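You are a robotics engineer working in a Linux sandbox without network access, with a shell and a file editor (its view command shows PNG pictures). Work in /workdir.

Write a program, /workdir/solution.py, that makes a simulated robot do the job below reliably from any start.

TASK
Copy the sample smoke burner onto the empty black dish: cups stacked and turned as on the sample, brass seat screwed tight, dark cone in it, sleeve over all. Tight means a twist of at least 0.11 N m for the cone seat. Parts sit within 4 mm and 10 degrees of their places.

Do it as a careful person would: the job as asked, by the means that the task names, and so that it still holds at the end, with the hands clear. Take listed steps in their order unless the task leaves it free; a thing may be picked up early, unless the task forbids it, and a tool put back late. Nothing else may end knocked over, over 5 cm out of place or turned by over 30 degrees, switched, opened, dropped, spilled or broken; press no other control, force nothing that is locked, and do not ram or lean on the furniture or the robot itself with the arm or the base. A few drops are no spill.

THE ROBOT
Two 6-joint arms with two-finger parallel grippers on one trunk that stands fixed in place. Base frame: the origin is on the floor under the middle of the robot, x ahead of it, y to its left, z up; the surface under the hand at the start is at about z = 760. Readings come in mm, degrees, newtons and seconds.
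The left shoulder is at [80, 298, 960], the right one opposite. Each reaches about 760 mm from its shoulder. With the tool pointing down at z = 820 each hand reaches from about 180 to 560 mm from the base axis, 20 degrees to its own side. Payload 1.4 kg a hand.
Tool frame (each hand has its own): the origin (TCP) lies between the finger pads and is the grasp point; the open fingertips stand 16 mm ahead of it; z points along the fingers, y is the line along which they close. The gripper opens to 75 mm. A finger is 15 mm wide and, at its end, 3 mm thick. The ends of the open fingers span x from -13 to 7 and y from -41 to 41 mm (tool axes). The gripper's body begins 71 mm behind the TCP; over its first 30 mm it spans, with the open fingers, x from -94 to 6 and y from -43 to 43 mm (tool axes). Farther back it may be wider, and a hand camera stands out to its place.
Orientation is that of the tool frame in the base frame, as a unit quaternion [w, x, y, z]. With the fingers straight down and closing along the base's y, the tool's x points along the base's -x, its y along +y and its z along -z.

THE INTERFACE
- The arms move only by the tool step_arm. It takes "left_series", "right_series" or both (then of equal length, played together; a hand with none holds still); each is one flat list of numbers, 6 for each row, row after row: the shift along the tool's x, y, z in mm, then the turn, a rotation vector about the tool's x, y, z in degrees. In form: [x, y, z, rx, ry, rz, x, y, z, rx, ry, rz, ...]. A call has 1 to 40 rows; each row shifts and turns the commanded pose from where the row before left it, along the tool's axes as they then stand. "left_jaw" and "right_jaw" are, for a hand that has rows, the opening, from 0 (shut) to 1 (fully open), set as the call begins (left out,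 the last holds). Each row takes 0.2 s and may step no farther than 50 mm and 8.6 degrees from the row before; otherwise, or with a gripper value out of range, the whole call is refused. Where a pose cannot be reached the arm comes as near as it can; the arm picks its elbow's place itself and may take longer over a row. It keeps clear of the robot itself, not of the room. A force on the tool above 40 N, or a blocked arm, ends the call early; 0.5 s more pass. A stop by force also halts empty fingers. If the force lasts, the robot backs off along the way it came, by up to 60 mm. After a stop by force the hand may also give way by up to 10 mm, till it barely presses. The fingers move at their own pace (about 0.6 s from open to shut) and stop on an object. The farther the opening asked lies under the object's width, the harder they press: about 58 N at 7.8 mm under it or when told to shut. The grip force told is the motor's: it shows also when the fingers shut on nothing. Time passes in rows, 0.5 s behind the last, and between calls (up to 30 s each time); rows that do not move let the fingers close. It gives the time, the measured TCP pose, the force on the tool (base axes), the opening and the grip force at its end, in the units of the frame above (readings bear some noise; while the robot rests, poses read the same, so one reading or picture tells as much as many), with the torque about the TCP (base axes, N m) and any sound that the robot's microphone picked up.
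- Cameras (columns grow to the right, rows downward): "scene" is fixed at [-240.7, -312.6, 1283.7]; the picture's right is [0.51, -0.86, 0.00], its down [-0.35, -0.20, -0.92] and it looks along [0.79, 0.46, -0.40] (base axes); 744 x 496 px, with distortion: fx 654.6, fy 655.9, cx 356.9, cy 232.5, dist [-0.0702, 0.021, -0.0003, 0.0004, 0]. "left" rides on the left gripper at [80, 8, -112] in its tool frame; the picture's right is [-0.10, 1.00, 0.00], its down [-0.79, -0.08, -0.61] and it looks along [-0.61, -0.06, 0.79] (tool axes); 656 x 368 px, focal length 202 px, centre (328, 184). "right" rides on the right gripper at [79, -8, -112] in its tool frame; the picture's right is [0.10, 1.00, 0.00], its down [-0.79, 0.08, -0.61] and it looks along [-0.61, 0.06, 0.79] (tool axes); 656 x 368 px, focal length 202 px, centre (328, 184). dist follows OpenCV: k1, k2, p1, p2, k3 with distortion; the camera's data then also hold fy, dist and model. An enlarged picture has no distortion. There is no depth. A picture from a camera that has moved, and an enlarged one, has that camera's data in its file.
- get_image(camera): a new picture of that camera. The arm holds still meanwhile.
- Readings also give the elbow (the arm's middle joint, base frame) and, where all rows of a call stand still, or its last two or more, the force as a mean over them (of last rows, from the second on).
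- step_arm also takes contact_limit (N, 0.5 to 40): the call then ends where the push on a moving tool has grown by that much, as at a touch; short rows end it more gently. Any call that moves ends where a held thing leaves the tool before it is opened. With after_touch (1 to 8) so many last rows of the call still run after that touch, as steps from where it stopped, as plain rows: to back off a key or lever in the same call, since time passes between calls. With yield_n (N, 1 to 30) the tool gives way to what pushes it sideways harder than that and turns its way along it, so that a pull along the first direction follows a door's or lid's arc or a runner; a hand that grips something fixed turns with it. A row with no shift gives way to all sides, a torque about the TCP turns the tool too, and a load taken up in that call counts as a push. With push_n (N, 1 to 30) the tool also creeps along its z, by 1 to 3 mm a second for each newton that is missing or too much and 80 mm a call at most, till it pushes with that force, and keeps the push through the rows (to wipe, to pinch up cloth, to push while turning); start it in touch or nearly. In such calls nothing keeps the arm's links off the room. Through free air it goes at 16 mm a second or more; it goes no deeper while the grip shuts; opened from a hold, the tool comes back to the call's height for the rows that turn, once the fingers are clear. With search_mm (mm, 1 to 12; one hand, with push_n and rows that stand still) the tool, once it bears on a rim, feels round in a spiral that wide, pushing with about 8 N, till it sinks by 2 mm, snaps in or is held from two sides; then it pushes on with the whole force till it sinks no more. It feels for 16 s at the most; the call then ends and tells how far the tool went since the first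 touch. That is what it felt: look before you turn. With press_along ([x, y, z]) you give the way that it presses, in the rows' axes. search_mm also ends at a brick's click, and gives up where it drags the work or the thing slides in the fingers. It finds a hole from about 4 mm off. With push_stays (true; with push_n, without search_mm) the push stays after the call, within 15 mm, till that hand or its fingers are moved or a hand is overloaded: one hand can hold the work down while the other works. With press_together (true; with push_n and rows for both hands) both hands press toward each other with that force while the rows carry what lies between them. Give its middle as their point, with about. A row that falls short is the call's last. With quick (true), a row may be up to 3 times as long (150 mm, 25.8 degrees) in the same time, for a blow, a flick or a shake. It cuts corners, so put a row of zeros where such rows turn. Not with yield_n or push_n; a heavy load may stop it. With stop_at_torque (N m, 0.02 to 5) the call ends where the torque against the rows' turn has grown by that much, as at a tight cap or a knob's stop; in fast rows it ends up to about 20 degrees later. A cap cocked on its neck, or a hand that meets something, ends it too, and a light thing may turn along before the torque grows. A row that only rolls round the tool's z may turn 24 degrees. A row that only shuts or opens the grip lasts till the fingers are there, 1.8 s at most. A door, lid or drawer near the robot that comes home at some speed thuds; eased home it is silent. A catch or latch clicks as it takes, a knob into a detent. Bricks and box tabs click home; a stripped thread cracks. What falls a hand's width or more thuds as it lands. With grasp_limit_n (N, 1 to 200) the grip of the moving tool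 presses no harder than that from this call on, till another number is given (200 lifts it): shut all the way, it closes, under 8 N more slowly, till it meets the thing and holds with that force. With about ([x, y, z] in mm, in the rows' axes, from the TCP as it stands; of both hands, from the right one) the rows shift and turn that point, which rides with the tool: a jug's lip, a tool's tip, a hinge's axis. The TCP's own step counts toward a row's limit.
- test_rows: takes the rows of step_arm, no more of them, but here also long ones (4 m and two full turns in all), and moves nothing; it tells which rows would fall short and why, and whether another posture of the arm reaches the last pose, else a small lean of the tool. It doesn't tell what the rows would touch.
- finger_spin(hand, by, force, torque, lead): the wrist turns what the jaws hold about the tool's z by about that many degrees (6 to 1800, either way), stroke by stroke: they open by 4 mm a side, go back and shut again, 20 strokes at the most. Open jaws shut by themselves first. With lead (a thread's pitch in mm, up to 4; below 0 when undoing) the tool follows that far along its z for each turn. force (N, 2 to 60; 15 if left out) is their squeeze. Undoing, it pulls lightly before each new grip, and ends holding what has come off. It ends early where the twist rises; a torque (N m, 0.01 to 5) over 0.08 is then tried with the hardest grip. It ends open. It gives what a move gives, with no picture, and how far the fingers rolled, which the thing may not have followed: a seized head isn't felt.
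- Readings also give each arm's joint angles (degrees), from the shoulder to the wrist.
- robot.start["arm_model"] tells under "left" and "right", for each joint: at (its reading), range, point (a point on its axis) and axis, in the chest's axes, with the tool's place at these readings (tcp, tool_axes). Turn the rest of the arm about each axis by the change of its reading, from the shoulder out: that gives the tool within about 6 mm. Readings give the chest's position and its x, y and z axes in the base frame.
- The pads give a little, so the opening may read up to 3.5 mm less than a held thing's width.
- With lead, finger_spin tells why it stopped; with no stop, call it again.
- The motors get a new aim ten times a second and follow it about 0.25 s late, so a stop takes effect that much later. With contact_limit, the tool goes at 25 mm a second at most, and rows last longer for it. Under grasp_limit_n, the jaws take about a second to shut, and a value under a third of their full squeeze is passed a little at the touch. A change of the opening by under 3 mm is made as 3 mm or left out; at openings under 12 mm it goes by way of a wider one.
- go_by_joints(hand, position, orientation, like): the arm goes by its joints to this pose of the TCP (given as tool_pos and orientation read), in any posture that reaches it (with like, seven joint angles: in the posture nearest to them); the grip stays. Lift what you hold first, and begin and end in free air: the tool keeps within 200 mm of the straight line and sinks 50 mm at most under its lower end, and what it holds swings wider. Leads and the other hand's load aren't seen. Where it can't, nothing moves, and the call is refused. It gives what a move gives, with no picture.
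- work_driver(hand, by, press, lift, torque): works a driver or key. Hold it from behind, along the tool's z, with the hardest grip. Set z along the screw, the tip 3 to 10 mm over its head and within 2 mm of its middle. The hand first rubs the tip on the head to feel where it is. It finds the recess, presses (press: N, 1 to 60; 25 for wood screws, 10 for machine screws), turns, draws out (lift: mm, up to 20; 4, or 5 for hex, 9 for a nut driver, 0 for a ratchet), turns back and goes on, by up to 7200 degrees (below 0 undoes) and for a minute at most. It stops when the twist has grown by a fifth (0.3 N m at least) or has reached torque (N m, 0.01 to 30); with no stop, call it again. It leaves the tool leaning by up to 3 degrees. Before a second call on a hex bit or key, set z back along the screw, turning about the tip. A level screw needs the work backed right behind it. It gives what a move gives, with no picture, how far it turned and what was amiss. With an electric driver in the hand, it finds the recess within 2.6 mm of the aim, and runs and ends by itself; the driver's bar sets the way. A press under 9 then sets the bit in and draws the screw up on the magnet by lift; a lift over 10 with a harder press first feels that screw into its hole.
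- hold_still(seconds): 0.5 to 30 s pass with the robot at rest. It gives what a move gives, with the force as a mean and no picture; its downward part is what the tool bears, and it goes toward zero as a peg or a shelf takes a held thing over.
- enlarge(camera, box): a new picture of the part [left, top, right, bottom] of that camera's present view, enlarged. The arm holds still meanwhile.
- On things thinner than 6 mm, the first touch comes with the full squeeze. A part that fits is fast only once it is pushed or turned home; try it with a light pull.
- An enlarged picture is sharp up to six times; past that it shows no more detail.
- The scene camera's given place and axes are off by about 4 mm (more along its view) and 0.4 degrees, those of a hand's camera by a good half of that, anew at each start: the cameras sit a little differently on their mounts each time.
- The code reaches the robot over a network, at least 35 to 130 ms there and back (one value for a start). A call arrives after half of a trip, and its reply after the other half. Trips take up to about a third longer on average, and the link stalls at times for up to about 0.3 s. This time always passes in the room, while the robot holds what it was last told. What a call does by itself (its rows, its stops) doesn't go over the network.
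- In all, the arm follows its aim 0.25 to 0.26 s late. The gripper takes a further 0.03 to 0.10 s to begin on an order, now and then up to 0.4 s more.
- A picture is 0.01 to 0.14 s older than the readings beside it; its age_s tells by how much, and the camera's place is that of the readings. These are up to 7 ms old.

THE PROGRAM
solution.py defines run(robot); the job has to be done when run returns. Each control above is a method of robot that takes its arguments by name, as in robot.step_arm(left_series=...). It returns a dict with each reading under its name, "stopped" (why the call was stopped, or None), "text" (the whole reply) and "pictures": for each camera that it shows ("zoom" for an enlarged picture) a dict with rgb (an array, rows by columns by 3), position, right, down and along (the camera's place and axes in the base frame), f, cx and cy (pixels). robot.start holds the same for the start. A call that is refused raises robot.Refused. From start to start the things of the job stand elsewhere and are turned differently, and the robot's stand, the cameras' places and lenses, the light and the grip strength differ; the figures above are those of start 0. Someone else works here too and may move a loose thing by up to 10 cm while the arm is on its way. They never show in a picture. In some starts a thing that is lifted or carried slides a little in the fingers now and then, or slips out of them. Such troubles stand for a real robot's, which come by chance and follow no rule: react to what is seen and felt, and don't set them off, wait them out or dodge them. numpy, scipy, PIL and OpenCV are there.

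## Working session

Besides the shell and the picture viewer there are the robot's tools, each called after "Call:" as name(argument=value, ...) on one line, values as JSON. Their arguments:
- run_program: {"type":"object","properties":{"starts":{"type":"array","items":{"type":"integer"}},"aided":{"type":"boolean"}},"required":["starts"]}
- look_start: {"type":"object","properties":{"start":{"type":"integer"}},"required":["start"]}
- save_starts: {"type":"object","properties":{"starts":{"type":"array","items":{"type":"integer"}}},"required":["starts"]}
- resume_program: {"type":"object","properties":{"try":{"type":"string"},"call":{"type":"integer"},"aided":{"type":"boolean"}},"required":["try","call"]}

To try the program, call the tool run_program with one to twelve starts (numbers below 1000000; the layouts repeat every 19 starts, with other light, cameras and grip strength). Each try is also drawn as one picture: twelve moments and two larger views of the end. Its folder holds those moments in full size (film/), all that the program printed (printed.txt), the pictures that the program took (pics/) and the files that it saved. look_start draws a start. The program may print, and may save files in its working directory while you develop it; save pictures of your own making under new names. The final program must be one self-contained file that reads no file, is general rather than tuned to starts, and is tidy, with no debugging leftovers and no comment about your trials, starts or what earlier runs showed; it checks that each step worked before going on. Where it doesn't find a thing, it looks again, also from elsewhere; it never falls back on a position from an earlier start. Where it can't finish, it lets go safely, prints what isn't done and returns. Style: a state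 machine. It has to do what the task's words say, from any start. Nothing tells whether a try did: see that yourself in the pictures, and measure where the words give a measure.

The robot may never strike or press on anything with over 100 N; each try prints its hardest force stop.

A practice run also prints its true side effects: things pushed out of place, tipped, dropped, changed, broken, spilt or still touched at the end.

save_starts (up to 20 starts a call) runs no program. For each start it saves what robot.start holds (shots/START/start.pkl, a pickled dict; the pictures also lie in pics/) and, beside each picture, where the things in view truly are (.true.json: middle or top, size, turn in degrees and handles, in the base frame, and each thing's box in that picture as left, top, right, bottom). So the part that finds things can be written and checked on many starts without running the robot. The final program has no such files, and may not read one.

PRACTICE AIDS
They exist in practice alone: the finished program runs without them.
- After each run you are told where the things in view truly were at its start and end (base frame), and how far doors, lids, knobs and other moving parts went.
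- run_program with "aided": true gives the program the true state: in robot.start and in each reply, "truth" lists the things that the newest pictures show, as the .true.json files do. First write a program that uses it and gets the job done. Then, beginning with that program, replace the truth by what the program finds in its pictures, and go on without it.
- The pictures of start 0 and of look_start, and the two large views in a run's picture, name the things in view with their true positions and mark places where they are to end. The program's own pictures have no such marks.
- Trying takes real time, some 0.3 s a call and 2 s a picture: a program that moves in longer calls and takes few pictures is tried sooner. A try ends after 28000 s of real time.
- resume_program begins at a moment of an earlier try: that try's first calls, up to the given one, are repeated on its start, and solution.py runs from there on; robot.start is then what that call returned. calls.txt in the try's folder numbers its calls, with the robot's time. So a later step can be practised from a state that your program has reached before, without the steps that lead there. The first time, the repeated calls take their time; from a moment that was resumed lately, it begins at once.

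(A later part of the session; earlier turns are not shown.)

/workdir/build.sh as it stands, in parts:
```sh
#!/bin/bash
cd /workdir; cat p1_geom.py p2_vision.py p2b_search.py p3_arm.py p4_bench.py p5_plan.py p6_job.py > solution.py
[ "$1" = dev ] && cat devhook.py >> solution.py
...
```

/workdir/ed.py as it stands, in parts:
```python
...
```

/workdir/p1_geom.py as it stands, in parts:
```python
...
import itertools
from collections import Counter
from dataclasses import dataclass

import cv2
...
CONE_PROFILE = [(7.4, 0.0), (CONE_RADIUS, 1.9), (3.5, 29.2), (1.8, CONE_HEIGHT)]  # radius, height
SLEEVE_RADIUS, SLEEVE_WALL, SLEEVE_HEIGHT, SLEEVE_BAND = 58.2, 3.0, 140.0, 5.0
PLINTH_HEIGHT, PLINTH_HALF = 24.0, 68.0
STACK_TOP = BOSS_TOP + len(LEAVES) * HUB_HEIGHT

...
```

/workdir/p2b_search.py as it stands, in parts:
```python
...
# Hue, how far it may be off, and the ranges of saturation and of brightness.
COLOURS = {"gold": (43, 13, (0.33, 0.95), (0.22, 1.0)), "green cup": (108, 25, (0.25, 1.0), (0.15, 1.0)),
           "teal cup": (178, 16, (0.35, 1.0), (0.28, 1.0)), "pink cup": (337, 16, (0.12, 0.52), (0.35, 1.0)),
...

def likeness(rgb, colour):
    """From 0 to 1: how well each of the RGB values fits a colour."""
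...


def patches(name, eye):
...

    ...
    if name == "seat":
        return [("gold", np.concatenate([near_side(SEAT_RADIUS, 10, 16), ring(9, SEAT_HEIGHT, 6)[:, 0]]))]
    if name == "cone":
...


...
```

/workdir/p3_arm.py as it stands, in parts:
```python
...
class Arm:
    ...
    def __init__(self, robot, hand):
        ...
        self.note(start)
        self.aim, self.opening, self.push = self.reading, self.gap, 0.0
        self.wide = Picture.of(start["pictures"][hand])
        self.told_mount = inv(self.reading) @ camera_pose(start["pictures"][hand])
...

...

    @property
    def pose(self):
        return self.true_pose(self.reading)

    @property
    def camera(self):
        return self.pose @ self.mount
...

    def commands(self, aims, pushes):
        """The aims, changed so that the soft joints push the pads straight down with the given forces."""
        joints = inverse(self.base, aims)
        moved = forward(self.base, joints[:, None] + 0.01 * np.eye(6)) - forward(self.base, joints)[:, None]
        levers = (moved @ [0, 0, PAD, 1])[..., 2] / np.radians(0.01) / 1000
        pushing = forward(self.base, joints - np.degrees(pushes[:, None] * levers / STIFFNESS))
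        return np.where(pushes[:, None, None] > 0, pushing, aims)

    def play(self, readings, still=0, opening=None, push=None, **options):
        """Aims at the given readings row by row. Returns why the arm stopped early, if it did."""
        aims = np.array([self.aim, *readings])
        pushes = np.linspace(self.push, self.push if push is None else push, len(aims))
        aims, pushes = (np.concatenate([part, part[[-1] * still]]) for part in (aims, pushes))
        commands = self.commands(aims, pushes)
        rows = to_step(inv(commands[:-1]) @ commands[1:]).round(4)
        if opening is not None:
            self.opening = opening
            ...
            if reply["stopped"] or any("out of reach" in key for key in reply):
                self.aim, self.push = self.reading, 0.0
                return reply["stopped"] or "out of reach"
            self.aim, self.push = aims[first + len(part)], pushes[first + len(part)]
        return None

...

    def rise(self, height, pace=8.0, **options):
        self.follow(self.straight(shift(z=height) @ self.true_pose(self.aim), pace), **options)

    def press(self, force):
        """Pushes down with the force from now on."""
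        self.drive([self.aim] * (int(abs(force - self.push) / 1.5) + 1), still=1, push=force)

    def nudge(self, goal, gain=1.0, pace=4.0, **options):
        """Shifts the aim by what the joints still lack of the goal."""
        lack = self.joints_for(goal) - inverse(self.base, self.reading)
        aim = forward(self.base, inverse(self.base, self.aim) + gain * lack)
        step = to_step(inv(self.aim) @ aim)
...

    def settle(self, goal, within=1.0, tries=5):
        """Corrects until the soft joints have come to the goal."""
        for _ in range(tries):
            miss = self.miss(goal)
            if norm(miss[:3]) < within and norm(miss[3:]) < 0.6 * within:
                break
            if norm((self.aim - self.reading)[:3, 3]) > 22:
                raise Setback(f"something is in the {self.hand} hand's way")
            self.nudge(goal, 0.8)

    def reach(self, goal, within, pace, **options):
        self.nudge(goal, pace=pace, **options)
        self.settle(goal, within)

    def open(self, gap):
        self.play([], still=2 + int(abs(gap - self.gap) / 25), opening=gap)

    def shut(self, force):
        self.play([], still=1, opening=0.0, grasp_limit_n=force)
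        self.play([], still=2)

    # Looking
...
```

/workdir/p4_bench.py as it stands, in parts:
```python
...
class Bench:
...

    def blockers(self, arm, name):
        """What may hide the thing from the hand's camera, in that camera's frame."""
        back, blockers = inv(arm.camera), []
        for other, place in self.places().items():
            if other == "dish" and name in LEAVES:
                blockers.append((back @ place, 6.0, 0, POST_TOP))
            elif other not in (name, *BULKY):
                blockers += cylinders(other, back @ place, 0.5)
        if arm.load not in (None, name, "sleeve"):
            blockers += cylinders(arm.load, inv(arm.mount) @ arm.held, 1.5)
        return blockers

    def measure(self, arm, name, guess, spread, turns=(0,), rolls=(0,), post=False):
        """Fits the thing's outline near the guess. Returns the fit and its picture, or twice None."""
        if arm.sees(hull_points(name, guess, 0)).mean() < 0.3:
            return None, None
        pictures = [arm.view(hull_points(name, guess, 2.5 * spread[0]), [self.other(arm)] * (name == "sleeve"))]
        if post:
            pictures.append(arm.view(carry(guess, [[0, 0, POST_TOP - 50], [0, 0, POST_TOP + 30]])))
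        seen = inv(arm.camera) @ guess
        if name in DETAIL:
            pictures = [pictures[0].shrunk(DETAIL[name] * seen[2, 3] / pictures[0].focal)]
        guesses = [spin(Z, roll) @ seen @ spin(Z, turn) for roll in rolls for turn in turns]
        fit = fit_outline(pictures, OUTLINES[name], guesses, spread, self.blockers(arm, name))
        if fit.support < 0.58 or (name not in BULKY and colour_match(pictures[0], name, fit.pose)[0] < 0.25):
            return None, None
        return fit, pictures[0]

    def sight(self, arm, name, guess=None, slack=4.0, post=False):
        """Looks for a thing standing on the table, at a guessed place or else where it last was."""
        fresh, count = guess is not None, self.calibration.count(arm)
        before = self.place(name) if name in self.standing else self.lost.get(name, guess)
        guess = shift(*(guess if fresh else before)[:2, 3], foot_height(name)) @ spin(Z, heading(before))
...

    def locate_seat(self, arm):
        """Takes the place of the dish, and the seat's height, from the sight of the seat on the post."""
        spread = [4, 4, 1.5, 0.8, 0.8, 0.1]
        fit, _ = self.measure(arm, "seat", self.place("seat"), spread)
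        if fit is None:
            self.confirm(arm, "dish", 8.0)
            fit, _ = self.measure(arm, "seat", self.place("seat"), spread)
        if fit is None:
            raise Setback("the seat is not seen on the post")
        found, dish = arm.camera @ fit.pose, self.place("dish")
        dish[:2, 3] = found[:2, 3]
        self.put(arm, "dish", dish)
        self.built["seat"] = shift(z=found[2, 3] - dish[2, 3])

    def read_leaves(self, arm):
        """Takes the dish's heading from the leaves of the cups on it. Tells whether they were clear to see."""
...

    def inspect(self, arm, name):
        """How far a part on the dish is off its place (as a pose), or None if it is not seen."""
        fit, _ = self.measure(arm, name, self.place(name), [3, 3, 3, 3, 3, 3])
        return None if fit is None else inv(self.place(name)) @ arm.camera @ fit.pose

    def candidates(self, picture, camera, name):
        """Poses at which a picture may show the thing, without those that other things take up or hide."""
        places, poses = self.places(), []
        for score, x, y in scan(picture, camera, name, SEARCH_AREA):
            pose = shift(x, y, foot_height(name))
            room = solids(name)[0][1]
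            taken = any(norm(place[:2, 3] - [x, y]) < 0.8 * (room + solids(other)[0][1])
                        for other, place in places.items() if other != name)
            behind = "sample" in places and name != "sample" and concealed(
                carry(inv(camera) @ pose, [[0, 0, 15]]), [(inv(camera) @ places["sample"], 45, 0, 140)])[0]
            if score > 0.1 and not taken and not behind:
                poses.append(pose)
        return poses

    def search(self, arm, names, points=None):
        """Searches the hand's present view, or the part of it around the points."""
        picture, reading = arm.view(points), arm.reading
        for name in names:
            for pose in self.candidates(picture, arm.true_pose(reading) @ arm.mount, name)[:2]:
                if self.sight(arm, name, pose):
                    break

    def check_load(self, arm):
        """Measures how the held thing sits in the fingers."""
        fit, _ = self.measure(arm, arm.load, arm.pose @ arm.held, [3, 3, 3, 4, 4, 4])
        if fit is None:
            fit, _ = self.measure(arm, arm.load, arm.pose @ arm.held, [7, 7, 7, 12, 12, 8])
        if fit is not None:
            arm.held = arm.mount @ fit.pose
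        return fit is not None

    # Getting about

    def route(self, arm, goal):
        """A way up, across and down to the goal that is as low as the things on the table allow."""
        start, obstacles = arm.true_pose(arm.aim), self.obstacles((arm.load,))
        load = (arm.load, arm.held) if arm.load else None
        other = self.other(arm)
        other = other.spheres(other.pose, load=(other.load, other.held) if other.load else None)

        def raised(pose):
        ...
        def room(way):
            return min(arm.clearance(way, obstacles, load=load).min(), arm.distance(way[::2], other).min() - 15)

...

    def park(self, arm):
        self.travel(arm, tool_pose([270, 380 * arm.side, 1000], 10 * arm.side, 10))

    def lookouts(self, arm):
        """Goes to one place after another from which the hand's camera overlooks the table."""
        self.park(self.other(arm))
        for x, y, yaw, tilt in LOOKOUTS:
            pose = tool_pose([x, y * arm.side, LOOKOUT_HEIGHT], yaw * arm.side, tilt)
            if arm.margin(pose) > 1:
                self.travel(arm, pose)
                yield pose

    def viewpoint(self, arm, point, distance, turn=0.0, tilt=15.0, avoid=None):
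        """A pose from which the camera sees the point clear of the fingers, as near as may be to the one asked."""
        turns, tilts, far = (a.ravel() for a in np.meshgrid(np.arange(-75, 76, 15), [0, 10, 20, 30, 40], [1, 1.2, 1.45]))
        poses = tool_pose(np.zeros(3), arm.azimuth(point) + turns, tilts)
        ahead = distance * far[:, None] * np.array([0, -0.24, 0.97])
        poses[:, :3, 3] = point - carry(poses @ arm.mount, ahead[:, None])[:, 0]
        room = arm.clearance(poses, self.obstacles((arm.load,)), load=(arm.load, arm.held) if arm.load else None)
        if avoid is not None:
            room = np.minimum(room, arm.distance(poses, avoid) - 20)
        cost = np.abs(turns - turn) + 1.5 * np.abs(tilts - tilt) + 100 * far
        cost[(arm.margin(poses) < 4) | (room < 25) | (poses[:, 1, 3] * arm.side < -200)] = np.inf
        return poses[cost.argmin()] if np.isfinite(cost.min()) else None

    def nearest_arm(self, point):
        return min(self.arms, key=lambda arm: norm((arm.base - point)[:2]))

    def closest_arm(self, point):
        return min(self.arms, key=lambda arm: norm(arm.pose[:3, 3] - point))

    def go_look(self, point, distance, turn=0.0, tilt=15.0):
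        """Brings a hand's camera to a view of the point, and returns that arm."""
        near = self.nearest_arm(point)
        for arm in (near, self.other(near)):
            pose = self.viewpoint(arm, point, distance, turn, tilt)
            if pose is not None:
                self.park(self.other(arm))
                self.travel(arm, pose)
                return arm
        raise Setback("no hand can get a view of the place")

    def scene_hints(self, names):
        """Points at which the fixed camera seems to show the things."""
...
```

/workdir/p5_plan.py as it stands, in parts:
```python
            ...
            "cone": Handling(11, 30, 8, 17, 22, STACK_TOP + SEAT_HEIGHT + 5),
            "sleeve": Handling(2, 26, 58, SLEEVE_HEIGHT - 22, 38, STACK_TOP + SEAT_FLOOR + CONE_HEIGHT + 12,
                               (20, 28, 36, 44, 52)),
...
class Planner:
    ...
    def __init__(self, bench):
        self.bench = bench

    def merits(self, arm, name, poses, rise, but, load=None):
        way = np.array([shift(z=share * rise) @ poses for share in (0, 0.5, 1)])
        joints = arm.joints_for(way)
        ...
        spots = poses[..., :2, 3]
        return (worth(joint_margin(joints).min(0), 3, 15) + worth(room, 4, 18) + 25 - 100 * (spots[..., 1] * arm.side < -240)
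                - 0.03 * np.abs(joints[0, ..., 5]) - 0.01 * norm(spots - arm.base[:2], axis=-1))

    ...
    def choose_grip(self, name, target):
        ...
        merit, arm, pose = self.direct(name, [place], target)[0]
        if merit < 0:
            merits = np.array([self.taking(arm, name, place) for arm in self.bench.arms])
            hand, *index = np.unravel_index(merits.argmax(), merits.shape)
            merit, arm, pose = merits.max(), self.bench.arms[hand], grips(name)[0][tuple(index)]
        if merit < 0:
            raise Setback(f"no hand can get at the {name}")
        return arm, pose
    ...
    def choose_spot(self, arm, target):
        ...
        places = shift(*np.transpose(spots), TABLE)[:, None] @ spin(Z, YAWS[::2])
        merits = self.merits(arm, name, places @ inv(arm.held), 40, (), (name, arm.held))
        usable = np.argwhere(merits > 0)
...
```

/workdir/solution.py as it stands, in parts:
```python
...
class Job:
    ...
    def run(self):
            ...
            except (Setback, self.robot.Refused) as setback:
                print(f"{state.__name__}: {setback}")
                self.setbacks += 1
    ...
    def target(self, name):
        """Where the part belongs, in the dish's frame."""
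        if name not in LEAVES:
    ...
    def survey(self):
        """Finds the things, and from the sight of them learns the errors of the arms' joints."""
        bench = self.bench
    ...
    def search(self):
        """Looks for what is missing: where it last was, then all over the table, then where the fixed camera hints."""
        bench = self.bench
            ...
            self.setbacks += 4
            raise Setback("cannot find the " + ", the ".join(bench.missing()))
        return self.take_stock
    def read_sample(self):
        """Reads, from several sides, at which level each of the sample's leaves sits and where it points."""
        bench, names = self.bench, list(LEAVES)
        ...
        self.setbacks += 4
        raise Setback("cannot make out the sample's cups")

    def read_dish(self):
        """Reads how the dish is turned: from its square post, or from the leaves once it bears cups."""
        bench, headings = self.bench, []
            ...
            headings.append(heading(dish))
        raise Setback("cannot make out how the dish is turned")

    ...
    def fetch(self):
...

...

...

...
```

View /workdir/v/m.png

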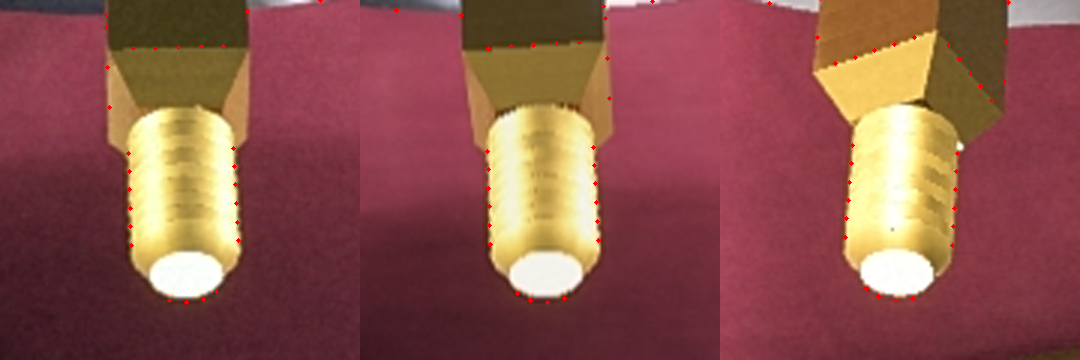

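```bash
cd /workdir && python3 - <<'E'
from ed import *
# ---- p1
sub('p1_geom.py','SLEEVE_HEIGHT, SLEEVE_BAND = 58.2, 3.0, 140.0, 5.0\n','SLEEVE_HEIGHT, SLEEVE_BAND = 58.2, 3.0, 140.0, 5.0\nSLEEVE_WEIGHT = 2.5  # N\n')
# ---- colours
block('p2b_search.py','COLOURS = {','def likeness','''COLOURS = {"green cup": (108, 25, (0.25, 1.0), (0.15, 1.0)), "teal cup": (178, 16, (0.28, 1.0), (0.25, 1.0)),
           "pink cup": (337, 16, (0.12, 0.52), (0.35, 1.0)), "gold": (43, 13, (0.33, 0.95), (0.22, 1.0)),
           "brass": (39, 21, (0.28, 1.0), (0.25, 1.0)), "brown": (18, 13, (0.3, 0.75), (0.1, 0.55)),
           "black": (0, 180, (0.0, 0.3), (0.0, 0.35))}


''')
sub('p2b_search.py','return [("gold", np.concatenate([near_side(SEAT_RADIUS','return [("brass", np.concatenate([near_side(SEAT_RADIUS')
# ---- arm
sub('p3_arm.py','''        self.aim, self.opening, self.push = self.reading, self.gap, 0.0
''','''        self.aim = self.command = self.reading
        self.opening, self.push = self.gap, 0.0
''')
sub('p3_arm.py','''    @property
    def load_pose(self):''','''    @property
    def cargo(self):
        return (self.load, self.held) if self.load else None

    @property
    def load_pose(self):''')
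block('p3_arm.py','    def commands(self, aims, pushes):','        if opening is not None:','''    def commands(self, aims, pushes):
        """The aims, changed so that the soft joints push straight down with the given forces, or below 0 lift."""
        joints, point = inverse(self.base, aims), (self.held if self.load else shift(z=PAD))[:, 3]
        moved = forward(self.base, joints[:, None] + 0.01 * np.eye(6)) - forward(self.base, joints)[:, None]
        levers = (moved @ point)[..., 2] / np.radians(0.01) / 1000
        pushing = forward(self.base, joints - np.degrees(pushes[:, None] * levers / STIFFNESS))
        return np.where(pushes[:, None, None] != 0, pushing, aims)

    def play(self, readings, still=0, opening=None, push=None, **options):
        """Aims at the given readings row by row. Returns why the arm stopped early, if it did."""
        aims = np.array([self.aim, *readings])
        pushes = np.linspace(self.push, self.push if push is None else push, len(aims))
        commands = np.concatenate([[self.command], self.commands(aims, pushes)[1:]])
        aims, pushes, commands = (np.concatenate([part, part[[-1] * still]]) for part in (aims, pushes, commands))
        rows = to_step(inv(commands[:-1]) @ commands[1:]).round(4)
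''')
sub('p3_arm.py','''                self.aim, self.push = self.reading, 0.0
                return reply["stopped"] or "out of reach"
            self.aim, self.push = aims[first + len(part)], pushes[first + len(part)]
''','''                self.aim, self.command, self.push = self.reading, self.reading, 0.0
                return reply["stopped"] or "out of reach"
            self.aim, self.command, self.push = (rowwise[first + len(part)] for rowwise in (aims, commands, pushes))
''')
block('p3_arm.py','    def rise(self, height','    def nudge(','''    def rise(self, height, pace=8.0, **options):
        """Moves straight up, as far as the joints allow."""
        way = self.straight(shift(z=height) @ self.true_pose(self.aim), pace)
        self.follow(way[:max(1, np.cumprod(self.margin(way) > 0.5).sum())] if height > 0 else way, **options)

    def press(self, force):
        """Pushes down with the force from now on."""
        if force != self.push:
            self.drive([self.aim] * (int(abs(force - self.push) / 1.5) + 1), still=1, push=force)

''')
block('p3_arm.py','    def settle(self','    def reach(','''    def settle(self, goal, within=1.0, tries=5):
        """Corrects until the soft joints have come to the goal."""
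        first = self.aim
        for _ in range(tries):
            miss = self.miss(goal)
            if norm(miss[:3]) < within and norm(miss[3:]) < 0.6 * within:
                break
            if norm((self.aim - first)[:3, 3]) > 22 and norm(miss[:3]) > 4:
                self.drive(between(self.aim, first, eased(5)))
                raise Setback(f"something is in the {self.hand} hand's way")
            self.nudge(goal, 0.8)

    def lower(self, height):
        """Lowers the load straight down until its foot is at the height or rests. Returns how far it stays above."""
        while True:
            lack = self.load_pose[2, 3] - height
            if lack < -1.5 or self.bearing_down > (4.0 if lack > 2 else 2.0):
                return lack
            self.rise(-np.clip(lack + 3, 3, 12), 3, still=1)

''')
# ---- bench
block('p4_bench.py','    def blockers(self','    def sight(self','''    def blockers(self, arm, name):
        """What may hide the thing from the hand's camera, in that camera's frame."""
        back, blockers = inv(arm.camera), []
        for other, place in self.places().items():
            if other == "dish" and name not in (*BULKY, "cone") and (name in LEAVES or name in self.missing()):
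                blockers.append((back @ place, 6.0, 0, POST_TOP))
            elif other not in (name, *BULKY):
                blockers += cylinders(other, back @ place, 0.5)
        for holder in self.arms:
            if holder.load not in (None, name, "sleeve"):
                blockers += cylinders(holder.load, back @ holder.load_pose, 1.5)
        return blockers

    def measure(self, arm, name, guess, spread, turns=(0,), rolls=(0,), post=False):
        """Fits the thing's outline near the guess. Returns the fit and its picture, or twice None."""
        if arm.sees(hull_points(name, guess, 0)).mean() < 0.3:
            return None, None
        near = [other for other in [self.other(arm)] if norm((other.pose - guess)[:3, 3]) < 230]
        pictures = [arm.view(hull_points(name, guess, 2.5 * spread[0]), near)]
        if post:
            pictures.append(arm.view(carry(guess, [[0, 0, POST_TOP - 50], [0, 0, POST_TOP + 30]])))
        seen = inv(arm.camera) @ guess
        if name in DETAIL:
            pictures = [pictures[0].shrunk(DETAIL[name] * seen[2, 3] / pictures[0].focal)]
        guesses = [spin(Z, roll) @ seen @ spin(Z, turn) for roll in rolls for turn in turns]
        if name == "sleeve":
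            guesses += [seen @ shift(*1.3 * spread[0] * corner) for corner in CORNERS]
        fit = fit_outline(pictures, OUTLINES[name], guesses, spread, self.blockers(arm, name))
        coloured = name in BULKY or colour_match(pictures[0], name, fit.pose)[0] > (0.05 if fit.support > 0.8 else 0.25)
        return (fit, pictures[0]) if coloured and fit.support > 0.58 else (None, None)

''')
block('p4_bench.py','    def inspect(self','    def candidates(','''    def inspect(self, arm, name):
        """The pose of a part on the dish, or None if it or the dish is not seen."""
        if not self.sight(arm, "dish"):
            return None
        if name == "cone":
            return self.cross_bearings(arm, self.place(name), 6.0)
        fit, picture = self.measure(arm, name, self.place(name), [3, 3, 3, 3, 3, 3])
        if fit is None:
            return None
        turn, lead = 0, 0
        if name in LEAVES:
            turn, lead = peak_direction(ALL_ROUND, leaf_matches(picture, name, fit.pose, ALL_ROUND))
        return arm.camera @ fit.pose @ spin(Z, 90 * round(turn / 90) * (lead > 0.4))

    def cross_bearings(self, arm, guess, doubt):
        """The cone's pose over the seat. One camera tells its distance badly, so the other helps if it sees both."""
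        seat, rim, waist = self.place("seat"), [[0, 0, SEAT_HEIGHT]], [[0, 0, 4]]
        weights, offsets, found = [], [], None
        for eye in (arm, self.other(arm)):
            if norm((eye.camera - seat)[:3, 3]) > 380:
                continue
            base, _ = self.measure(eye, "seat", seat, [4, 4, 2, 0.8, 0.8, 0.1])
            error = np.zeros(3) if base is None else (eye.camera @ base.pose - seat)[:3, 3]
            cone, _ = self.measure(eye, "cone", shift(*error) @ guess, [2.5, 2.5, 2.5, doubt, doubt, 0.1])
            if base is not None and cone is not None:
                cone, base = eye.camera @ cone.pose, eye.camera @ base.pose
                along = (cone - eye.camera)[:3, 3] / norm((cone - eye.camera)[:3, 3])
                across = np.cross(along, [0, 0, 1]) / norm(along[:2])
                rows = np.array([across / 0.3, np.cross(along, across) / (0.4 if eye is arm else 1.2), along / 3])
                weights.append(rows)
                offsets.append(rows @ (carry(cone, waist) - carry(base, rim))[0])
                found = cone if found is None else found
        if found is None:
            return None
        offset = np.linalg.lstsq(np.concatenate(weights), np.concatenate(offsets), rcond=None)[0]
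        return shift(*(carry(seat, rim) + offset - carry(found, waist))[0]) @ found

''')
sub('p4_bench.py','''            taken = any(norm(place[:2, 3] - [x, y]) < 0.8 * (room + solids(other)[0][1])''','''            taken = any(norm(place[:2, 3] - [x, y]) < 0.9 * (room + solids(other)[0][1])''')
sub('p4_bench.py','arm.true_pose(reading) @ arm.mount, name)[:2]:','arm.true_pose(reading) @ arm.mount, name)[:3]:')
sub('p4_bench.py','''        start, obstacles = arm.true_pose(arm.aim), self.obstacles((arm.load,))
        load = (arm.load, arm.held) if arm.load else None
        other = self.other(arm)
        other = other.spheres(other.pose, load=(other.load, other.held) if other.load else None)
''','''        start, obstacles, other = arm.true_pose(arm.aim), self.obstacles(), self.other(arm)
        other = other.spheres(other.pose, load=other.cargo)
''')
sub('p4_bench.py','''            return min(arm.clearance(way, obstacles, load=load).min(), arm.distance(way[::2], other).min() - 15)''','''            return min(arm.clearance(way, obstacles, load=arm.cargo).min(), arm.distance(way[::2], other).min() - 15)''')
block('p4_bench.py','    def park(self, arm):','    def scene_hints(','''    def park(self, arm):
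        """Takes the hand out of the way, unless it carries the sleeve."""
        if arm.load != "sleeve":
            self.travel(arm, tool_pose([270, 380 * arm.side, 1000], 10 * arm.side, 10))

    def lookouts(self, arm):
        """Goes to one place after another from which the hand's camera overlooks the table."""
        self.park(self.other(arm))
        for x, y, yaw, tilt in LOOKOUTS:
            pose = tool_pose([x, y * arm.side, LOOKOUT_HEIGHT], yaw * arm.side, tilt)
            if arm.margin(pose) > 1 and arm.load != "sleeve":
                with suppress(Setback):
                    self.travel(arm, pose)
                    yield pose

    def viewpoint(self, arm, point, distance, turn=0.0, tilt=15.0, others_way=None):
        """A pose from which the camera sees the point clear of the fingers, as near as may be to the one asked."""
        turns, tilts, far = (a.ravel() for a in np.meshgrid(range(-75, 76, 15), range(0, 41, 10), [1, 1.2, 1.45]))
        poses = tool_pose(np.zeros(3), arm.azimuth(point) + turns, tilts)
        ahead = distance * far[:, None] * np.array([0, -0.24, 0.97])
        poses[:, :3, 3] = point - carry(poses @ arm.mount, ahead[:, None])[:, 0]
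        cost = np.abs(turns - turn) + 1.5 * np.abs(tilts - tilt) + 100 * far
        usable = (arm.margin(poses) > 4) & (arm.clearance(poses, self.obstacles(), load=arm.cargo) > 25)
        other = self.other(arm)
        avoid = other.spheres(other.pose if others_way is None else others_way, load=other.cargo)
        return next((poses[index] for index in cost.argsort() if usable[index] and poses[index, 1, 3] * arm.side > -200
                     and arm.distance(poses[index], avoid) > 40), None)

    def go_look(self, point, distance, turn=0.0, tilt=15.0):
        """Brings a hand's camera to a view of the point, and returns that arm."""
        for arm in sorted(self.arms, key=lambda arm: norm((arm.base - point)[:2])):
            if arm.load != "sleeve":
                self.park(self.other(arm))
                pose = self.viewpoint(arm, point, distance, turn, tilt)
                if pose is not None:
                    self.travel(arm, pose)
                    return arm
        raise Setback("no hand can get a view of the place")

''')
sub('p1_geom.py','from collections import Counter\n','from collections import Counter\nfrom contextlib import suppress\n')
# ---- planner
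sub('p5_plan.py','Handling(2, 26, 58','Handling(5, 26, 58')
sub('p5_plan.py','''        self.bench = bench

''','''        self.bench = bench
        self.least_room = 4.0

''')
sub('p5_plan.py','''        return (worth(joint_margin(joints).min(0), 3, 15) + worth(room, 4, 18) + 25 - 100 * (spots[..., 1] * arm.side < -240)
                - 0.03 * np.abs(joints[0, ..., 5]) - 0.01 * norm(spots - arm.base[:2], axis=-1))''','''        awkward = (100 * (spots[..., 1] * arm.side < -240) + 0.03 * np.abs(joints[0, ..., 5])
                   + 0.01 * norm(spots - arm.base[:2], axis=-1))
        return 25 + worth(joint_margin(joints).min(0), 3, 15) + worth(room, self.least_room, 18) - awkward''')
sub('p5_plan.py','''        if merit < 0:
            raise Setback(f"no hand can get at the {name}")
        return arm, pose''','''        return (arm, pose) if merit > 0 else (None, None)''')
sub('p5_plan.py','40, (), (name, arm.held))','40, (), arm.cargo)')
E
cat > p6_job.py <<'E'
# ---------------------------------------------------------------------------------------------------
# The job: a state machine in which each state returns the next one
# ---------------------------------------------------------------------------------------------------

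MOST_SETBACKS = 24
PITCH = 0.85         # of the seat's thread
THREAD_START = 95.0  # the height at which the seat rests on the stud before it is turned
FREE_TURN = 1550.0   # so far the seat surely turns before it meets the cups
MOST_TURN = 4500.0
TIGHT = 0.16         # N m beyond the joints' friction; the job asks for 0.11
PRESS = 9.0          # N on the seat, so that the dish does not turn along


class Job:
    def __init__(self, robot):
        self.robot = robot
        self.bench = Bench(robot)
        self.planner = Planner(self.bench)
        self.design = None     # the sample's cups from the bottom up, each with the heading of its leaf
        self.unchecked = None  # the part that was put on last and the arm that did it, until it is seen to sit well
        self.unsure = False    # whether the held part has to be set down, as it is not seen how it is held
        self.stroke = None
        self.turned, self.idle_twists, self.press, self.tight = 0.0, [], PRESS, False
        self.setbacks = 0

    def run(self):
        state = self.begin
        while state is not None:
            try:
                state = state()
            except (Setback, self.robot.Refused, np.linalg.LinAlgError) as setback:
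                print(f"{state.__name__}: {setback}")
                self.setbacks += 1
                state = self.recover if self.setbacks <= MOST_SETBACKS else self.give_up

    # What comes next

    @property
    def holder(self):
        return next((arm for arm in self.bench.arms if arm.load), None)

    def parts_left(self):
        cups = [name for name, _ in self.design] if self.design else list(LEAVES)
        return [name for name in (*cups, "seat", "cone", "sleeve") if name not in self.bench.built]

    def target(self, name):
        """Where the part belongs, in the dish's frame."""
        if name not in LEAVES:
            return shift(z={"seat": STACK_TOP, "cone": STACK_TOP + SEAT_FLOOR, "sleeve": DISH_FLOOR}[name])
        names, headings = zip(*self.design)
        level, lowest = names.index(name), self.bench.built.get(names[0])
        turn = headings[0] - heading(self.bench.place("dish")) if lowest is None else heading(lowest)
        return shift(z=BOSS_TOP + level * HUB_HEIGHT) @ spin(Z, 90 * round(turn / 90) + headings[level] - headings[0])

    def take_stock(self):
        if self.unsure and self.holder and "dish" in self.bench.standing:
            return self.set_aside
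        if self.bench.missing():
            return self.search
        if self.design is None:
            return self.read_sample
        if self.bench.home is None:
            return self.read_dish
        if self.holder:
            return self.deliver
        if self.unchecked:
            return self.check_part
        if "seat" in self.bench.built and not self.tight:
            return self.screw
        return self.fetch if self.parts_left() else self.finish

    # Finding the things

    def begin(self):
        for arm in self.bench.arms:
            x, y, z = arm.pose[:3, 3]
            if z < LOOKOUT_HEIGHT - 10:
                arm.rise(LOOKOUT_HEIGHT - 40 - z, 20)
                arm.follow(arm.straight(tool_pose([min(x, 300), y, LOOKOUT_HEIGHT], 0, 10)))
            arm.open(FULL_GAP)
        return self.survey

    def survey(self):
        """Finds the things, and from the sight of them learns the errors of the arms' joints."""
        bench = self.bench
        for arm in bench.arms:
            for _ in bench.lookouts(arm):
                if arm.mount is arm.told_mount:
                    arm.find_mount()
                known = [name for name in THINGS if name in bench.standing and name not in DETAIL]
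                if bench.calibration.count(arm) == 0:
                    bench.search(arm, ["dish"])
                    known = known[1:]
                if bench.calibration.count(arm):
                    for name in known:
                        bench.sight(arm, name, slack=8.0)
                    bench.search(arm, bench.missing())
        return self.take_stock

    def search(self):
        """Looks for what is missing: where it last was, then all over the table, then where the fixed camera hints."""
        bench = self.bench
        for name in [name for name in bench.missing() if name in bench.lost]:
            point = np.r_[bench.lost[name][:2, 3], TABLE + solids(name)[-1][3] / 2]
            for turn in (0, 40, -40):
                if name in bench.missing():
                    arm = bench.go_look(point, 380 if name in BULKY else 330, turn, 5)
                    if not bench.sight(arm, name, bench.lost[name], 10.0):
                        bench.search(arm, [name])
        for arm in bench.arms:
            for _ in bench.lookouts(arm) if bench.missing() else ():
                for tile in arm.tiles():
                    if bench.missing():
                        bench.search(arm, bench.missing(), tile)
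                if not bench.missing():
                    break
        if bench.missing():
            for arm in bench.arms:
                bench.park(arm)
            for name, point in bench.scene_hints(bench.missing()):
                if name in bench.missing():
                    bench.search(bench.go_look(point, 330), [name])
        if bench.missing():
            self.setbacks += 8
            raise Setback("cannot find the " + ", the ".join(bench.missing()))
        return self.take_stock

    def read_sample(self):
        """Reads, from several sides, at which level each of the sample's leaves sits and where it points."""
        bench, names = self.bench, list(LEAVES)
        x, y = bench.place("dish")[:2, 3]
        bench.back_row = [(x + BACK_ROW + 1000, y - 40, 1000, BACK_ROW_TOP)]
        levels = range(len(names))
        matches = np.zeros((len(levels), len(names), len(ALL_ROUND)))
        for views, (turn, tilt) in enumerate([(-40, 20), (0, 30), (30, 20), (65, 10), (0, 5), (-70, 10)], 1):
            arm = bench.go_look(bench.place("sample")[:3, 3] + [0, 0, 70], 290, turn, tilt)
            bench.confirm(arm, "sample", 6.0)
            sample = shift(*bench.place("sample")[:3, 3])
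            picture = arm.view(carry(sample, np.concatenate([ring(50, z, 12)[:, 0] for z in (BOSS_TOP, STACK_TOP)])))
            seen = inv(arm.camera) @ sample
            column = [(seen, HUB_RADIUS + 1, 0, STACK_TOP), (seen, SEAT_RADIUS + 1, STACK_TOP, SLEEVE_HEIGHT)]
            matches += [[leaf_matches(picture, name, seen @ shift(z=BOSS_TOP + level * HUB_HEIGHT), ALL_ROUND, column)
                         for name in names] for level in levels]
            (second, _), (best, order) = sorted((matches[levels, order].max(-1).sum() / views, order)
                                                for order in itertools.permutations(levels))[-2:]
            headings, leads = np.transpose([peak_direction(ALL_ROUND, row / views) for row in matches[levels, order]])
            square = np.degrees(np.angle(np.exp(4j * np.radians(headings)).sum())) / 4
            clear = min(best - second, 2 * leads.min()) * np.sqrt(views) > 0.5
            if views > 2 and clear and np.abs(wrap(headings - square, 90)).max() < 20:
                self.design = [(names[index], square + 90 * round((leaf - square) / 90))
                               for index, leaf in zip(order, headings)]
                bench.put(arm, "sample", sample @ spin(Z, square))
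                return self.take_stock
        self.setbacks += 4
        raise Setback("cannot make out the sample's cups")

    def read_dish(self):
        """Reads how the dish is turned: from its square post, or from the leaves once it bears cups."""
        bench, headings = self.bench, []
        for turn in (0, 35, -35, 15, -15):
            arm = bench.go_look(bench.place("dish")[:3, 3] + [0, 0, 55], 230, turn, 25)
            bench.confirm(arm, "dish", 6.0, post=not bench.built)
            if bench.built and not bench.read_leaves(arm):
                continue
            dish = bench.place("dish")
            if any(abs(wrap(heading(dish) - earlier)) < 4 for earlier in headings):
                bench.home = dish
                return self.take_stock
            headings.append(heading(dish))
        raise Setback("cannot make out how the dish is turned")

    # Taking a part and bringing it over

    def fetch(self):
        bench, name = self.bench, self.parts_left()[0]
        handling, planned = HANDLING[name], bench.place(name)
        arm, hold = self.planner.choose_grip(name, self.target(name))
        if arm is None:
            return self.look_closer
        bench.park(bench.other(arm))
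        bench.travel(arm, shift(z=handling.hover + 30) @ planned @ hold, opening=handling.opening + 6)
        bench.confirm(arm, name)
        moved = to_step(inv(planned) @ bench.place(name))
        if norm(moved[:2]) > 10 or abs(moved[5]) > 15:
            return self.fetch
        arm.reach(shift(z=handling.hover) @ bench.place(name) @ hold, 1.5, 10, opening=handling.opening)
        if name != "sleeve":
            bench.confirm(arm, name, 3.0)
        place = bench.place(name)
        self.grasp(arm, name, place, hold)
        bench.lose(name, place)
        arm.rise(25)
        self.mind_load(arm)
        return self.deliver

    def look_closer(self):
        """The next part stands too tight for the usual margins, so it and its neighbours are measured anew."""
        bench, name = self.bench, self.parts_left()[0]
        arm = bench.go_look(bench.place(name)[:3, 3], 300, 0, 0)
        for other in [other for other in ("dish", "sleeve") if other in bench.standing] + [name]:
            bench.sight(arm, other)
        self.planner.least_room = 1.0
        if self.planner.choose_grip(name, self.target(name))[0] is None:
            self.setbacks += 8
            raise Setback(f"no hand can get at the {name}")
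        return self.fetch

    def grasp(self, arm, name, place, hold):
        handling = HANDLING[name]
        arm.reach(place @ hold, 1.5 if name == "sleeve" else 0.9, 5)
        arm.shut(handling.force)
        if abs(arm.gap - handling.width) > 3.5:
            self.let_go(arm, handling.opening)
            raise Setback(f"the fingers missed the {name}")
        arm.take(name, place)
        arm.press(-SLEEVE_WEIGHT * (name == "sleeve"))

    @staticmethod
    def holds(arm):
        return arm.gap > 0.4 * HANDLING[arm.load].width

    def mind_load(self, arm):
        """Makes sure that the part is still held, and measures how. The sleeve is too near for the hand's camera."""
        if not self.holds(arm):
            raise Setback(f"the {arm.load} is no longer in the fingers")
        if arm.load != "sleeve" and not self.bench.check_load(arm) and not self.unsure:
            self.unsure = True
            raise Setback(f"cannot see how the {arm.load} is held")

    def deliver(self):
        name = self.holder.load
        if self.planner.choose_turn(self.holder, self.target(name)) is None:
            return self.set_aside
        return {"seat": self.start_seat, "cone": self.set_cone, "sleeve": self.lower_sleeve}.get(name, self.stack_cup)

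    def set_aside(self):
        """Sets the held part down where, and turned so that, a new grip can bring it to its place."""
        arm = self.holder
        self.put_down(arm, self.planner.choose_spot(arm, self.target(arm.load)))
        return self.take_stock

    def put_down(self, arm, spot):
        bench, name = self.bench, arm.load
        bench.park(bench.other(arm))
        bench.travel(arm, shift(z=25) @ spot @ inv(arm.held))
        self.mind_load(arm)
        arm.reach(shift(z=8) @ spot @ inv(arm.held), 1.5, 5)
        arm.press(0.0)
        arm.lower(TABLE - 1)
        bench.put(arm, name, shift(*arm.load_pose[:2, 3], TABLE) @ spin(Z, heading(arm.load_pose)))
        self.let_go(arm, HANDLING[name].opening, HANDLING[name].hover + 30)

    def let_go(self, arm, opening, height=30.0):
        arm.open(opening)
        arm.load, self.unsure = None, False
        arm.rise(height)

    def above(self, arm, target, height):
        """The tool's pose with the held part over its target, at a height above the dish's foot."""
        return self.bench.place("dish") @ shift(z=height - target[2, 3]) @ target @ inv(arm.held)

    def hover(self, arm, target, locate):
        """Brings the held part just over its target, judging both in the same pictures."""
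        bench, entry = self.bench, HANDLING[arm.load].entry
        bench.travel(arm, self.above(arm, target, entry + 12))
        for attempt in range(8):
            self.mind_load(arm)
            locate()
            if bench.home is None:
                raise Setback("the dish has been moved")
            miss = to_step(inv(self.above(arm, target, entry) @ arm.held) @ arm.load_pose)
            if max(norm(miss[:2]) / 1.1, miss[2] / 4, norm(miss[3:5]), abs(miss[5]) / 1.5) < 1 + 0.15 * attempt:
                return
            arm.reach(self.above(arm, target, entry), 0.8, 4)
        raise Setback(f"the {arm.load} does not come to rest over its place")

    def over_post(self, arm):
        """Brings the held cup or seat over the post, and returns its target."""
        bench, target = self.bench, self.planner.choose_turn(arm, self.target(arm.load))
        bench.park(bench.other(arm))
        self.hover(arm, target, lambda: bench.confirm(arm, "dish", post=True))
        return target

    def post_watch(self, arm, target, height, distance):
        """Brings the free hand's camera to where it sees, from the side, the held part go to its target."""
        bench, watcher = self.bench, self.bench.other(arm)
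        point, entry = bench.place("dish")[:3, 3] + [0, 0, height], HANDLING[arm.load].entry
        bench.park(watcher)
        descent = [self.above(arm, target, z) for z in np.linspace(entry + 12, target[2, 3], 3)]
        way = np.concatenate([[arm.pose], bench.route(arm, descent[0])[::4], descent])
        side = wrap(heading(descent[0] @ FINGERS_DOWN) + 90 - watcher.azimuth(point), 180)
        pose = bench.viewpoint(watcher, point, distance, np.clip(side, -30, 30), 25, way)
        if pose is not None:
            bench.travel(watcher, pose, opening=FULL_GAP)
        return pose is not None

    def check_part(self):
        """Looks at the part that was put on last. If it sits badly it is taken again; if it is gone, searched for."""
        bench, (name, arm) = self.bench, self.unchecked
        found = bench.inspect(bench.other(arm) if name == "sleeve" else arm, name)
        for turn in (0, 40, -40):
            if found is None:
                eye = bench.go_look(bench.place(name)[:3, 3] + [0, 0, 40], 380 if name == "sleeve" else 230, turn, 20)
                bench.confirm(eye, "dish", 6.0)
                found = bench.inspect(eye, name)
        self.unchecked = None
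        if found is None:
            bench.lose(name, bench.place(name))
            raise Setback(f"the {name} is not on the dish")
        off = to_step(inv(bench.place(name)) @ found)
        sits = norm(off[:2]) < 3.2 and abs(off[2]) < 3 and norm(off[3:5]) < 8 and abs(off[5]) < 30
        return self.take_stock if sits or name == "seat" else partial(self.retake, arm, name, found)

    def retake(self, arm, name, place):
        """Takes a part off the dish again, with the grip that put it there."""
        self.unchecked, hold = (name, arm), inv(arm.held)
        self.bench.travel(arm, shift(z=HANDLING[name].hover + 15) @ place @ hold, opening=HANDLING[name].opening)
        self.grasp(arm, name, place, hold)
        del self.bench.built[name]
        self.unchecked = None
        raise Setback(f"the {name} did not sit well")

    def leave(self, arm, target, opening, height):
        """Lets go of the part in its place."""
        self.bench.built[arm.load], self.unchecked = target, (arm.load, arm)
        self.let_go(arm, opening, height)
        return self.check_part

    # The cups

    def stack_cup(self):
        arm = self.holder
        target = self.over_post(arm)
        if arm.lower((self.bench.place("dish") @ target)[2, 3]) > 4:
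            self.bench.home = None
            raise Setback(f"the {arm.load} does not slide down the post")
        return self.leave(arm, target, HANDLING[arm.load].opening - 4, POST_TOP - target[2, 3] - 2)

    # The seat

    def start_seat(self):
        """Sets the seat on the stud and gives it a first stroke."""
        bench, arm = self.bench, self.holder
        self.over_post(arm)
        arm.lower(bench.place("dish")[2, 3] + THREAD_START)
        self.mind_load(arm)
        height = (arm.load_pose - bench.place("dish"))[2, 3]
        if height > THREAD_START + 2.5:
            raise Setback("the seat does not go onto the stud")
        turn = self.planner.room_to_turn(arm)
        bench.built["seat"], arm.load = shift(z=height), None
        self.turned, self.stroke, self.tight = turn, None, False
        arm.follow(arm.circle(arm.load_aim, -turn, 0, 6), still=1)
        arm.open(HANDLING["seat"].opening)
        return self.screw

    def grasp_seat(self, arm, yaw, tilt, force):
        """Takes hold of the seat on the post; if the open fingers are still around it, they swing round it."""
        bench, handling = self.bench, HANDLING["seat"]

        def hold(yaws=yaw, tilts=tilt):
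            return shift(*bench.place("seat")[:3, 3]) @ grip(handling.height, yaws, tilts)

        def locate():
            if not bench.locate_seat(arm):
                self.unchecked = ("seat", arm)
                raise Setback("the seat is not seen on the post")

        bench.park(bench.other(arm))
        if norm((arm.pose @ shift(z=PAD) - hold() @ shift(z=PAD))[:3, 3]) < 12:
            forward_yaw = arm.azimuth(hold()[:3, 3])
            now = heading(arm.pose @ FINGERS_DOWN)
            turn = wrap(yaw - forward_yaw) - wrap(now - forward_yaw)
            lean_now = 180 - lean(arm.pose)
            shares = eased(int((abs(turn) + abs(tilt - lean_now)) / 5.2) + 2)
            arm.follow(hold(now + turn * shares, lean_now + (tilt - lean_now) * shares), still=1)
        else:
            bench.travel(arm, shift(z=35) @ hold(), opening=handling.opening)
            locate()
            arm.reach(hold(), 2.0, 6)
        locate()
        arm.settle(hold(), 1.0, 3)
        arm.shut(force)
        if abs(arm.gap - handling.width) > 3:
            self.let_go(arm, handling.opening)
            raise Setback("the fingers missed the seat")
        arm.held = arm.centred(bench.place("seat"))

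    def screw(self):
        """One stroke. Near the end of the thread the hand presses the dish down and feels for the twist to rise."""
        bench = self.bench
        self.stroke = self.stroke or self.planner.choose_stroke()
        arm, tilt, yaw, turn = self.stroke
        if self.turned > MOST_TURN:
            self.setbacks = MOST_SETBACKS
            raise Setback("the seat does not get tight")
        self.grasp_seat(arm, yaw, tilt, 58 if self.turned > FREE_TURN else 20)
        if self.turned <= FREE_TURN and bench.home is not None and bench.read_leaves(arm):
            if wrap(heading(bench.home) - heading(bench.place("dish"))) > 20:
                self.turned = FREE_TURN + 1
                arm.shut(58)
        near_end, start = self.turned > FREE_TURN, heading(arm.pose @ FINGERS_DOWN)
        arm.press(self.press if near_end else 1.0)
        if near_end:
            stop = arm.play(arm.readings_for(arm.circle(arm.load_aim, -turn, 0, 5)), still=2, stop_at_torque=0.12)
        else:
            stop = arm.play(arm.readings_for(arm.circle(arm.load_aim, -turn)), still=2)
        turned = wrap(start - heading(arm.pose @ FINGERS_DOWN))
        self.turned += turned
        bench.built["seat"] = shift(z=max(STACK_TOP, bench.built["seat"][2, 3] - PITCH * turned / 360))
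        if stop and near_end:
            return self.tighten
        if not stop:
            self.idle_twists.append(arm.twist)
        self.release_seat(arm)
        return self.screw

    @staticmethod
    def release_seat(arm):
        """Lets go while still bearing down a little, so that the hand does not lift the dish."""
        arm.press(min(arm.push, 2.0))
        arm.open(HANDLING["seat"].opening)
        arm.press(0.0)

    def tighten(self):
        """Twists on by small steps until the twist, less the joints' friction, stays above what is asked."""
        arm = self.stroke[0]
        idle, twists = np.median(self.idle_twists or [0.08]), []
        arm.press(self.press)
        for _ in range(12):
            arm.follow(arm.circle(arm.load_aim, -1.5), still=3)
            twists.append(arm.twist - idle)
            tight = len(twists) > 2 and min(twists[-2:]) > TIGHT
            if tight:
                break
        slack = wrap(heading(arm.pose @ FINGERS_DOWN) - heading(arm.true_pose(arm.aim) @ FINGERS_DOWN))
        arm.follow(arm.circle(arm.load_aim, slack), still=1)
        self.release_seat(arm)
        print("twist on the seat (N m):", *(f"{twist:.2f}" for twist in twists))
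        if not tight:
            self.press = min(self.press + 2 * (max(twists) > TIGHT / 2), 2 * PRESS)
            self.turned += 90
            return self.screw
        arm.rise(30)
        return self.check_seat

    def check_seat(self):
        bench, arm = self.bench, self.stroke[0]
        bench.confirm(arm, "dish")
        if not bench.locate_seat(arm) or bench.built["seat"][2, 3] > STACK_TOP + 2:
            raise Setback("the seat is not seen down on the cups")
        bench.built["seat"], self.tight = self.target("seat"), True
        bench.read_leaves(arm)
        return self.take_stock

    # The cone

    def set_cone(self):
        bench, arm = self.bench, self.holder
        target = self.planner.choose_turn(arm, self.target("cone"))

        def locate():
            bench.confirm(arm, "dish")
            found = bench.cross_bearings(arm, arm.load_pose, 2.0)
            if found is None:
                raise Setback("the cone is not seen over the seat")
            arm.held = inv(arm.pose) @ shift(*found[:3, 3]) @ shift(*-arm.load_pose[:3, 3]) @ arm.load_pose

        self.post_watch(arm, target, STACK_TOP + SEAT_HEIGHT, 230)
        self.hover(arm, target, locate)
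        arm.reach(self.above(arm, target, STACK_TOP + SEAT_HEIGHT + 1), 1.2, 2)
        arm.lower((bench.place("dish") @ target)[2, 3] + 1)
        locate()
        off = (arm.load_pose - bench.place("dish") @ target)[:3, 3]
        if off[2] > 2.5 or norm(off[:2]) > 3:
            raise Setback("the cone does not go into the seat")
        return self.leave(arm, target, HANDLING["cone"].opening, 30)

    # The sleeve

    def watch_sleeve(self, arm):
        """Measures, with the other hand's camera, how the sleeve hangs in the fingers."""
        watcher = self.bench.other(arm)
        self.mind_load(arm)
        for doubt in (1, 3):
            fit, _ = self.bench.measure(watcher, "sleeve", arm.load_pose, np.array([4, 4, 4, 2, 2, 0.1]) * doubt)
            if fit is not None:
                arm.held = inv(arm.pose) @ watcher.camera @ fit.pose
                return
        self.unsure = True
        raise Setback("cannot see how the sleeve is held")

    def lower_sleeve(self):
        """Lowers the sleeve in stages, centring it more finely the nearer it comes to the lowest leaf and the rim."""
        bench, arm = self.bench, self.holder
        target, entry = self.planner.choose_turn(arm, self.target("sleeve")), HANDLING["sleeve"].entry
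        arm.press(-SLEEVE_WEIGHT)
        if not self.post_watch(arm, target, 100, 340):
            self.unsure = True
            raise Setback("the free hand cannot get a view of the dish")
        bench.travel(arm, self.above(arm, target, entry + 12))
        bench.confirm(bench.other(arm), "dish", 6.0)
        if bench.home is None:
            raise Setback("the dish has been moved")
        self.watch_sleeve(arm)
        for height, room in ((entry + 6, 4), (STACK_TOP, 3), (58, 2), (35, 1.2), (23, 1.4), (13, 1.2)):
            for attempt in range(7):
                arm.reach(self.above(arm, target, height), room, 8)
                self.watch_sleeve(arm)
                miss = to_step(inv(self.above(arm, target, height) @ arm.held) @ arm.load_pose)
                if miss[2] > 6 and attempt > 0:
                    raise Setback("the sleeve does not go down")
                if max(norm(miss[:2]), norm(miss[3:5])) < room * (1 + 0.25 * attempt) and miss[2] < 6:
                    break
        arm.press(0.0)
        if arm.lower((bench.place("dish") @ target)[2, 3]) > 4:
            raise Setback("the sleeve does not go down")
        return self.leave(arm, target, HANDLING["sleeve"].opening - 6, 50)

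    # Setbacks and endings

    def recover(self):
        """After a setback: finds out what the hands still hold, and draws a held part straight up off the dish."""
        bench, self.stroke = self.bench, None
        for arm in bench.arms:
            arm.play([], still=2)
            name = arm.load
            at_dish = name and "dish" in bench.standing and norm((arm.load_pose - bench.place("dish"))[:2, 3]) < 25
            if name and not self.holds(arm):
                arm.load, self.unsure = None, False
                bench.lose(name, arm.load_pose)
                if at_dish:
                    bench.built[name] = shift(z=THREAD_START) if name == "seat" else self.target(name)
                    self.unchecked = (name, arm)
            if arm.load is None and arm.opening == 0:
                arm.press(min(arm.push, 2.0))
                arm.open(min(arm.gap + 14, FULL_GAP))
            arm.press(-SLEEVE_WEIGHT * (arm.load == "sleeve"))
            if arm.load and at_dish:
                arm.rise(max(TABLE + HANDLING[name].entry + 8 - arm.load_aim[2], 1), 5)
        return self.take_stock

    def finish(self):
        for arm in self.bench.arms:
            self.bench.park(arm)
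        print("the burner is built")

    def give_up(self):
        """Puts a held part back where it was, gets the hands clear and tells what is not done."""
        bench, failures = self.bench, (Setback, self.robot.Refused)
        with suppress(*failures):
            self.recover()
            if self.holder:
                self.put_down(self.holder, bench.lost[self.holder.load])
        for arm in bench.arms:
            with suppress(*failures):
                if arm.load:
                    arm.lower(TABLE)
                    self.let_go(arm, HANDLING[arm.load].opening, 60)
                bench.park(arm)
        left = [f"the {name} is not in its place" for name in THINGS
                if name in self.parts_left() or (self.unchecked and name == self.unchecked[0])]
        print("not done: " + "; ".join(left + ["the seat is not tight"] * (not self.tight) or ["the hands are not parked"]))


def run(robot):
    Job(robot).run()
E
python3 - <<'E'
import sys; sys.path.insert(0,'/workdir')
from ed import *
import os; os.chdir('/workdir')
block('p4_bench.py','    def locate_seat(self','    def read_leaves(','''    def locate_seat(self, arm):
        """Takes the place of the dish, and the seat's height, from the sight of the seat on the post."""
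        spread = [4, 4, 1.5, 0.8, 0.8, 0.1]
        fit, _ = self.measure(arm, "seat", self.place("seat"), spread)
        if fit is None:
            self.confirm(arm, "dish", 8.0)
            fit, _ = self.measure(arm, "seat", self.place("seat"), spread)
        if fit is not None:
            found, dish = arm.camera @ fit.pose, self.place("dish")
            dish[:2, 3] = found[:2, 3]
            self.put(arm, "dish", dish)
            self.built["seat"] = shift(z=found[2, 3] - dish[2, 3])
        return fit is not None

''')
# retake as a plain state
sub('p6_job.py','''        return self.take_stock if sits or name == "seat" else partial(self.retake, arm, name, found)

    def retake(self, arm, name, place):
        """Takes a part off the dish again, with the grip that put it there."""
        self.unchecked, hold = (name, arm), inv(arm.held)
        self.bench.travel(arm, shift(z=HANDLING[name].hover + 15) @ place @ hold, opening=HANDLING[name].opening)
        self.grasp(arm, name, place, hold)
''','''        if sits or name == "seat":
            return self.take_stock
        bench.built[name], self.unchecked = inv(bench.place("dish")) @ found, (name, arm)
        return self.retake

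    def retake(self):
        """Takes the part that sits badly off the dish again, with the grip that put it there."""
        name, arm = self.unchecked
        place = self.bench.place(name)
        hold = spin(Z, heading(arm.left_at) - heading(place)) @ inv(arm.held)
        self.bench.travel(arm, shift(z=HANDLING[name].hover + 15) @ place @ hold, opening=HANDLING[name].opening)
        self.grasp(arm, name, place, hold)
''')
E
grep -n "left_at\|partial" p*.py
```

```text
p6_job.py:321:        hold = spin(Z, heading(arm.left_at) - heading(place)) @ inv(arm.held)
```

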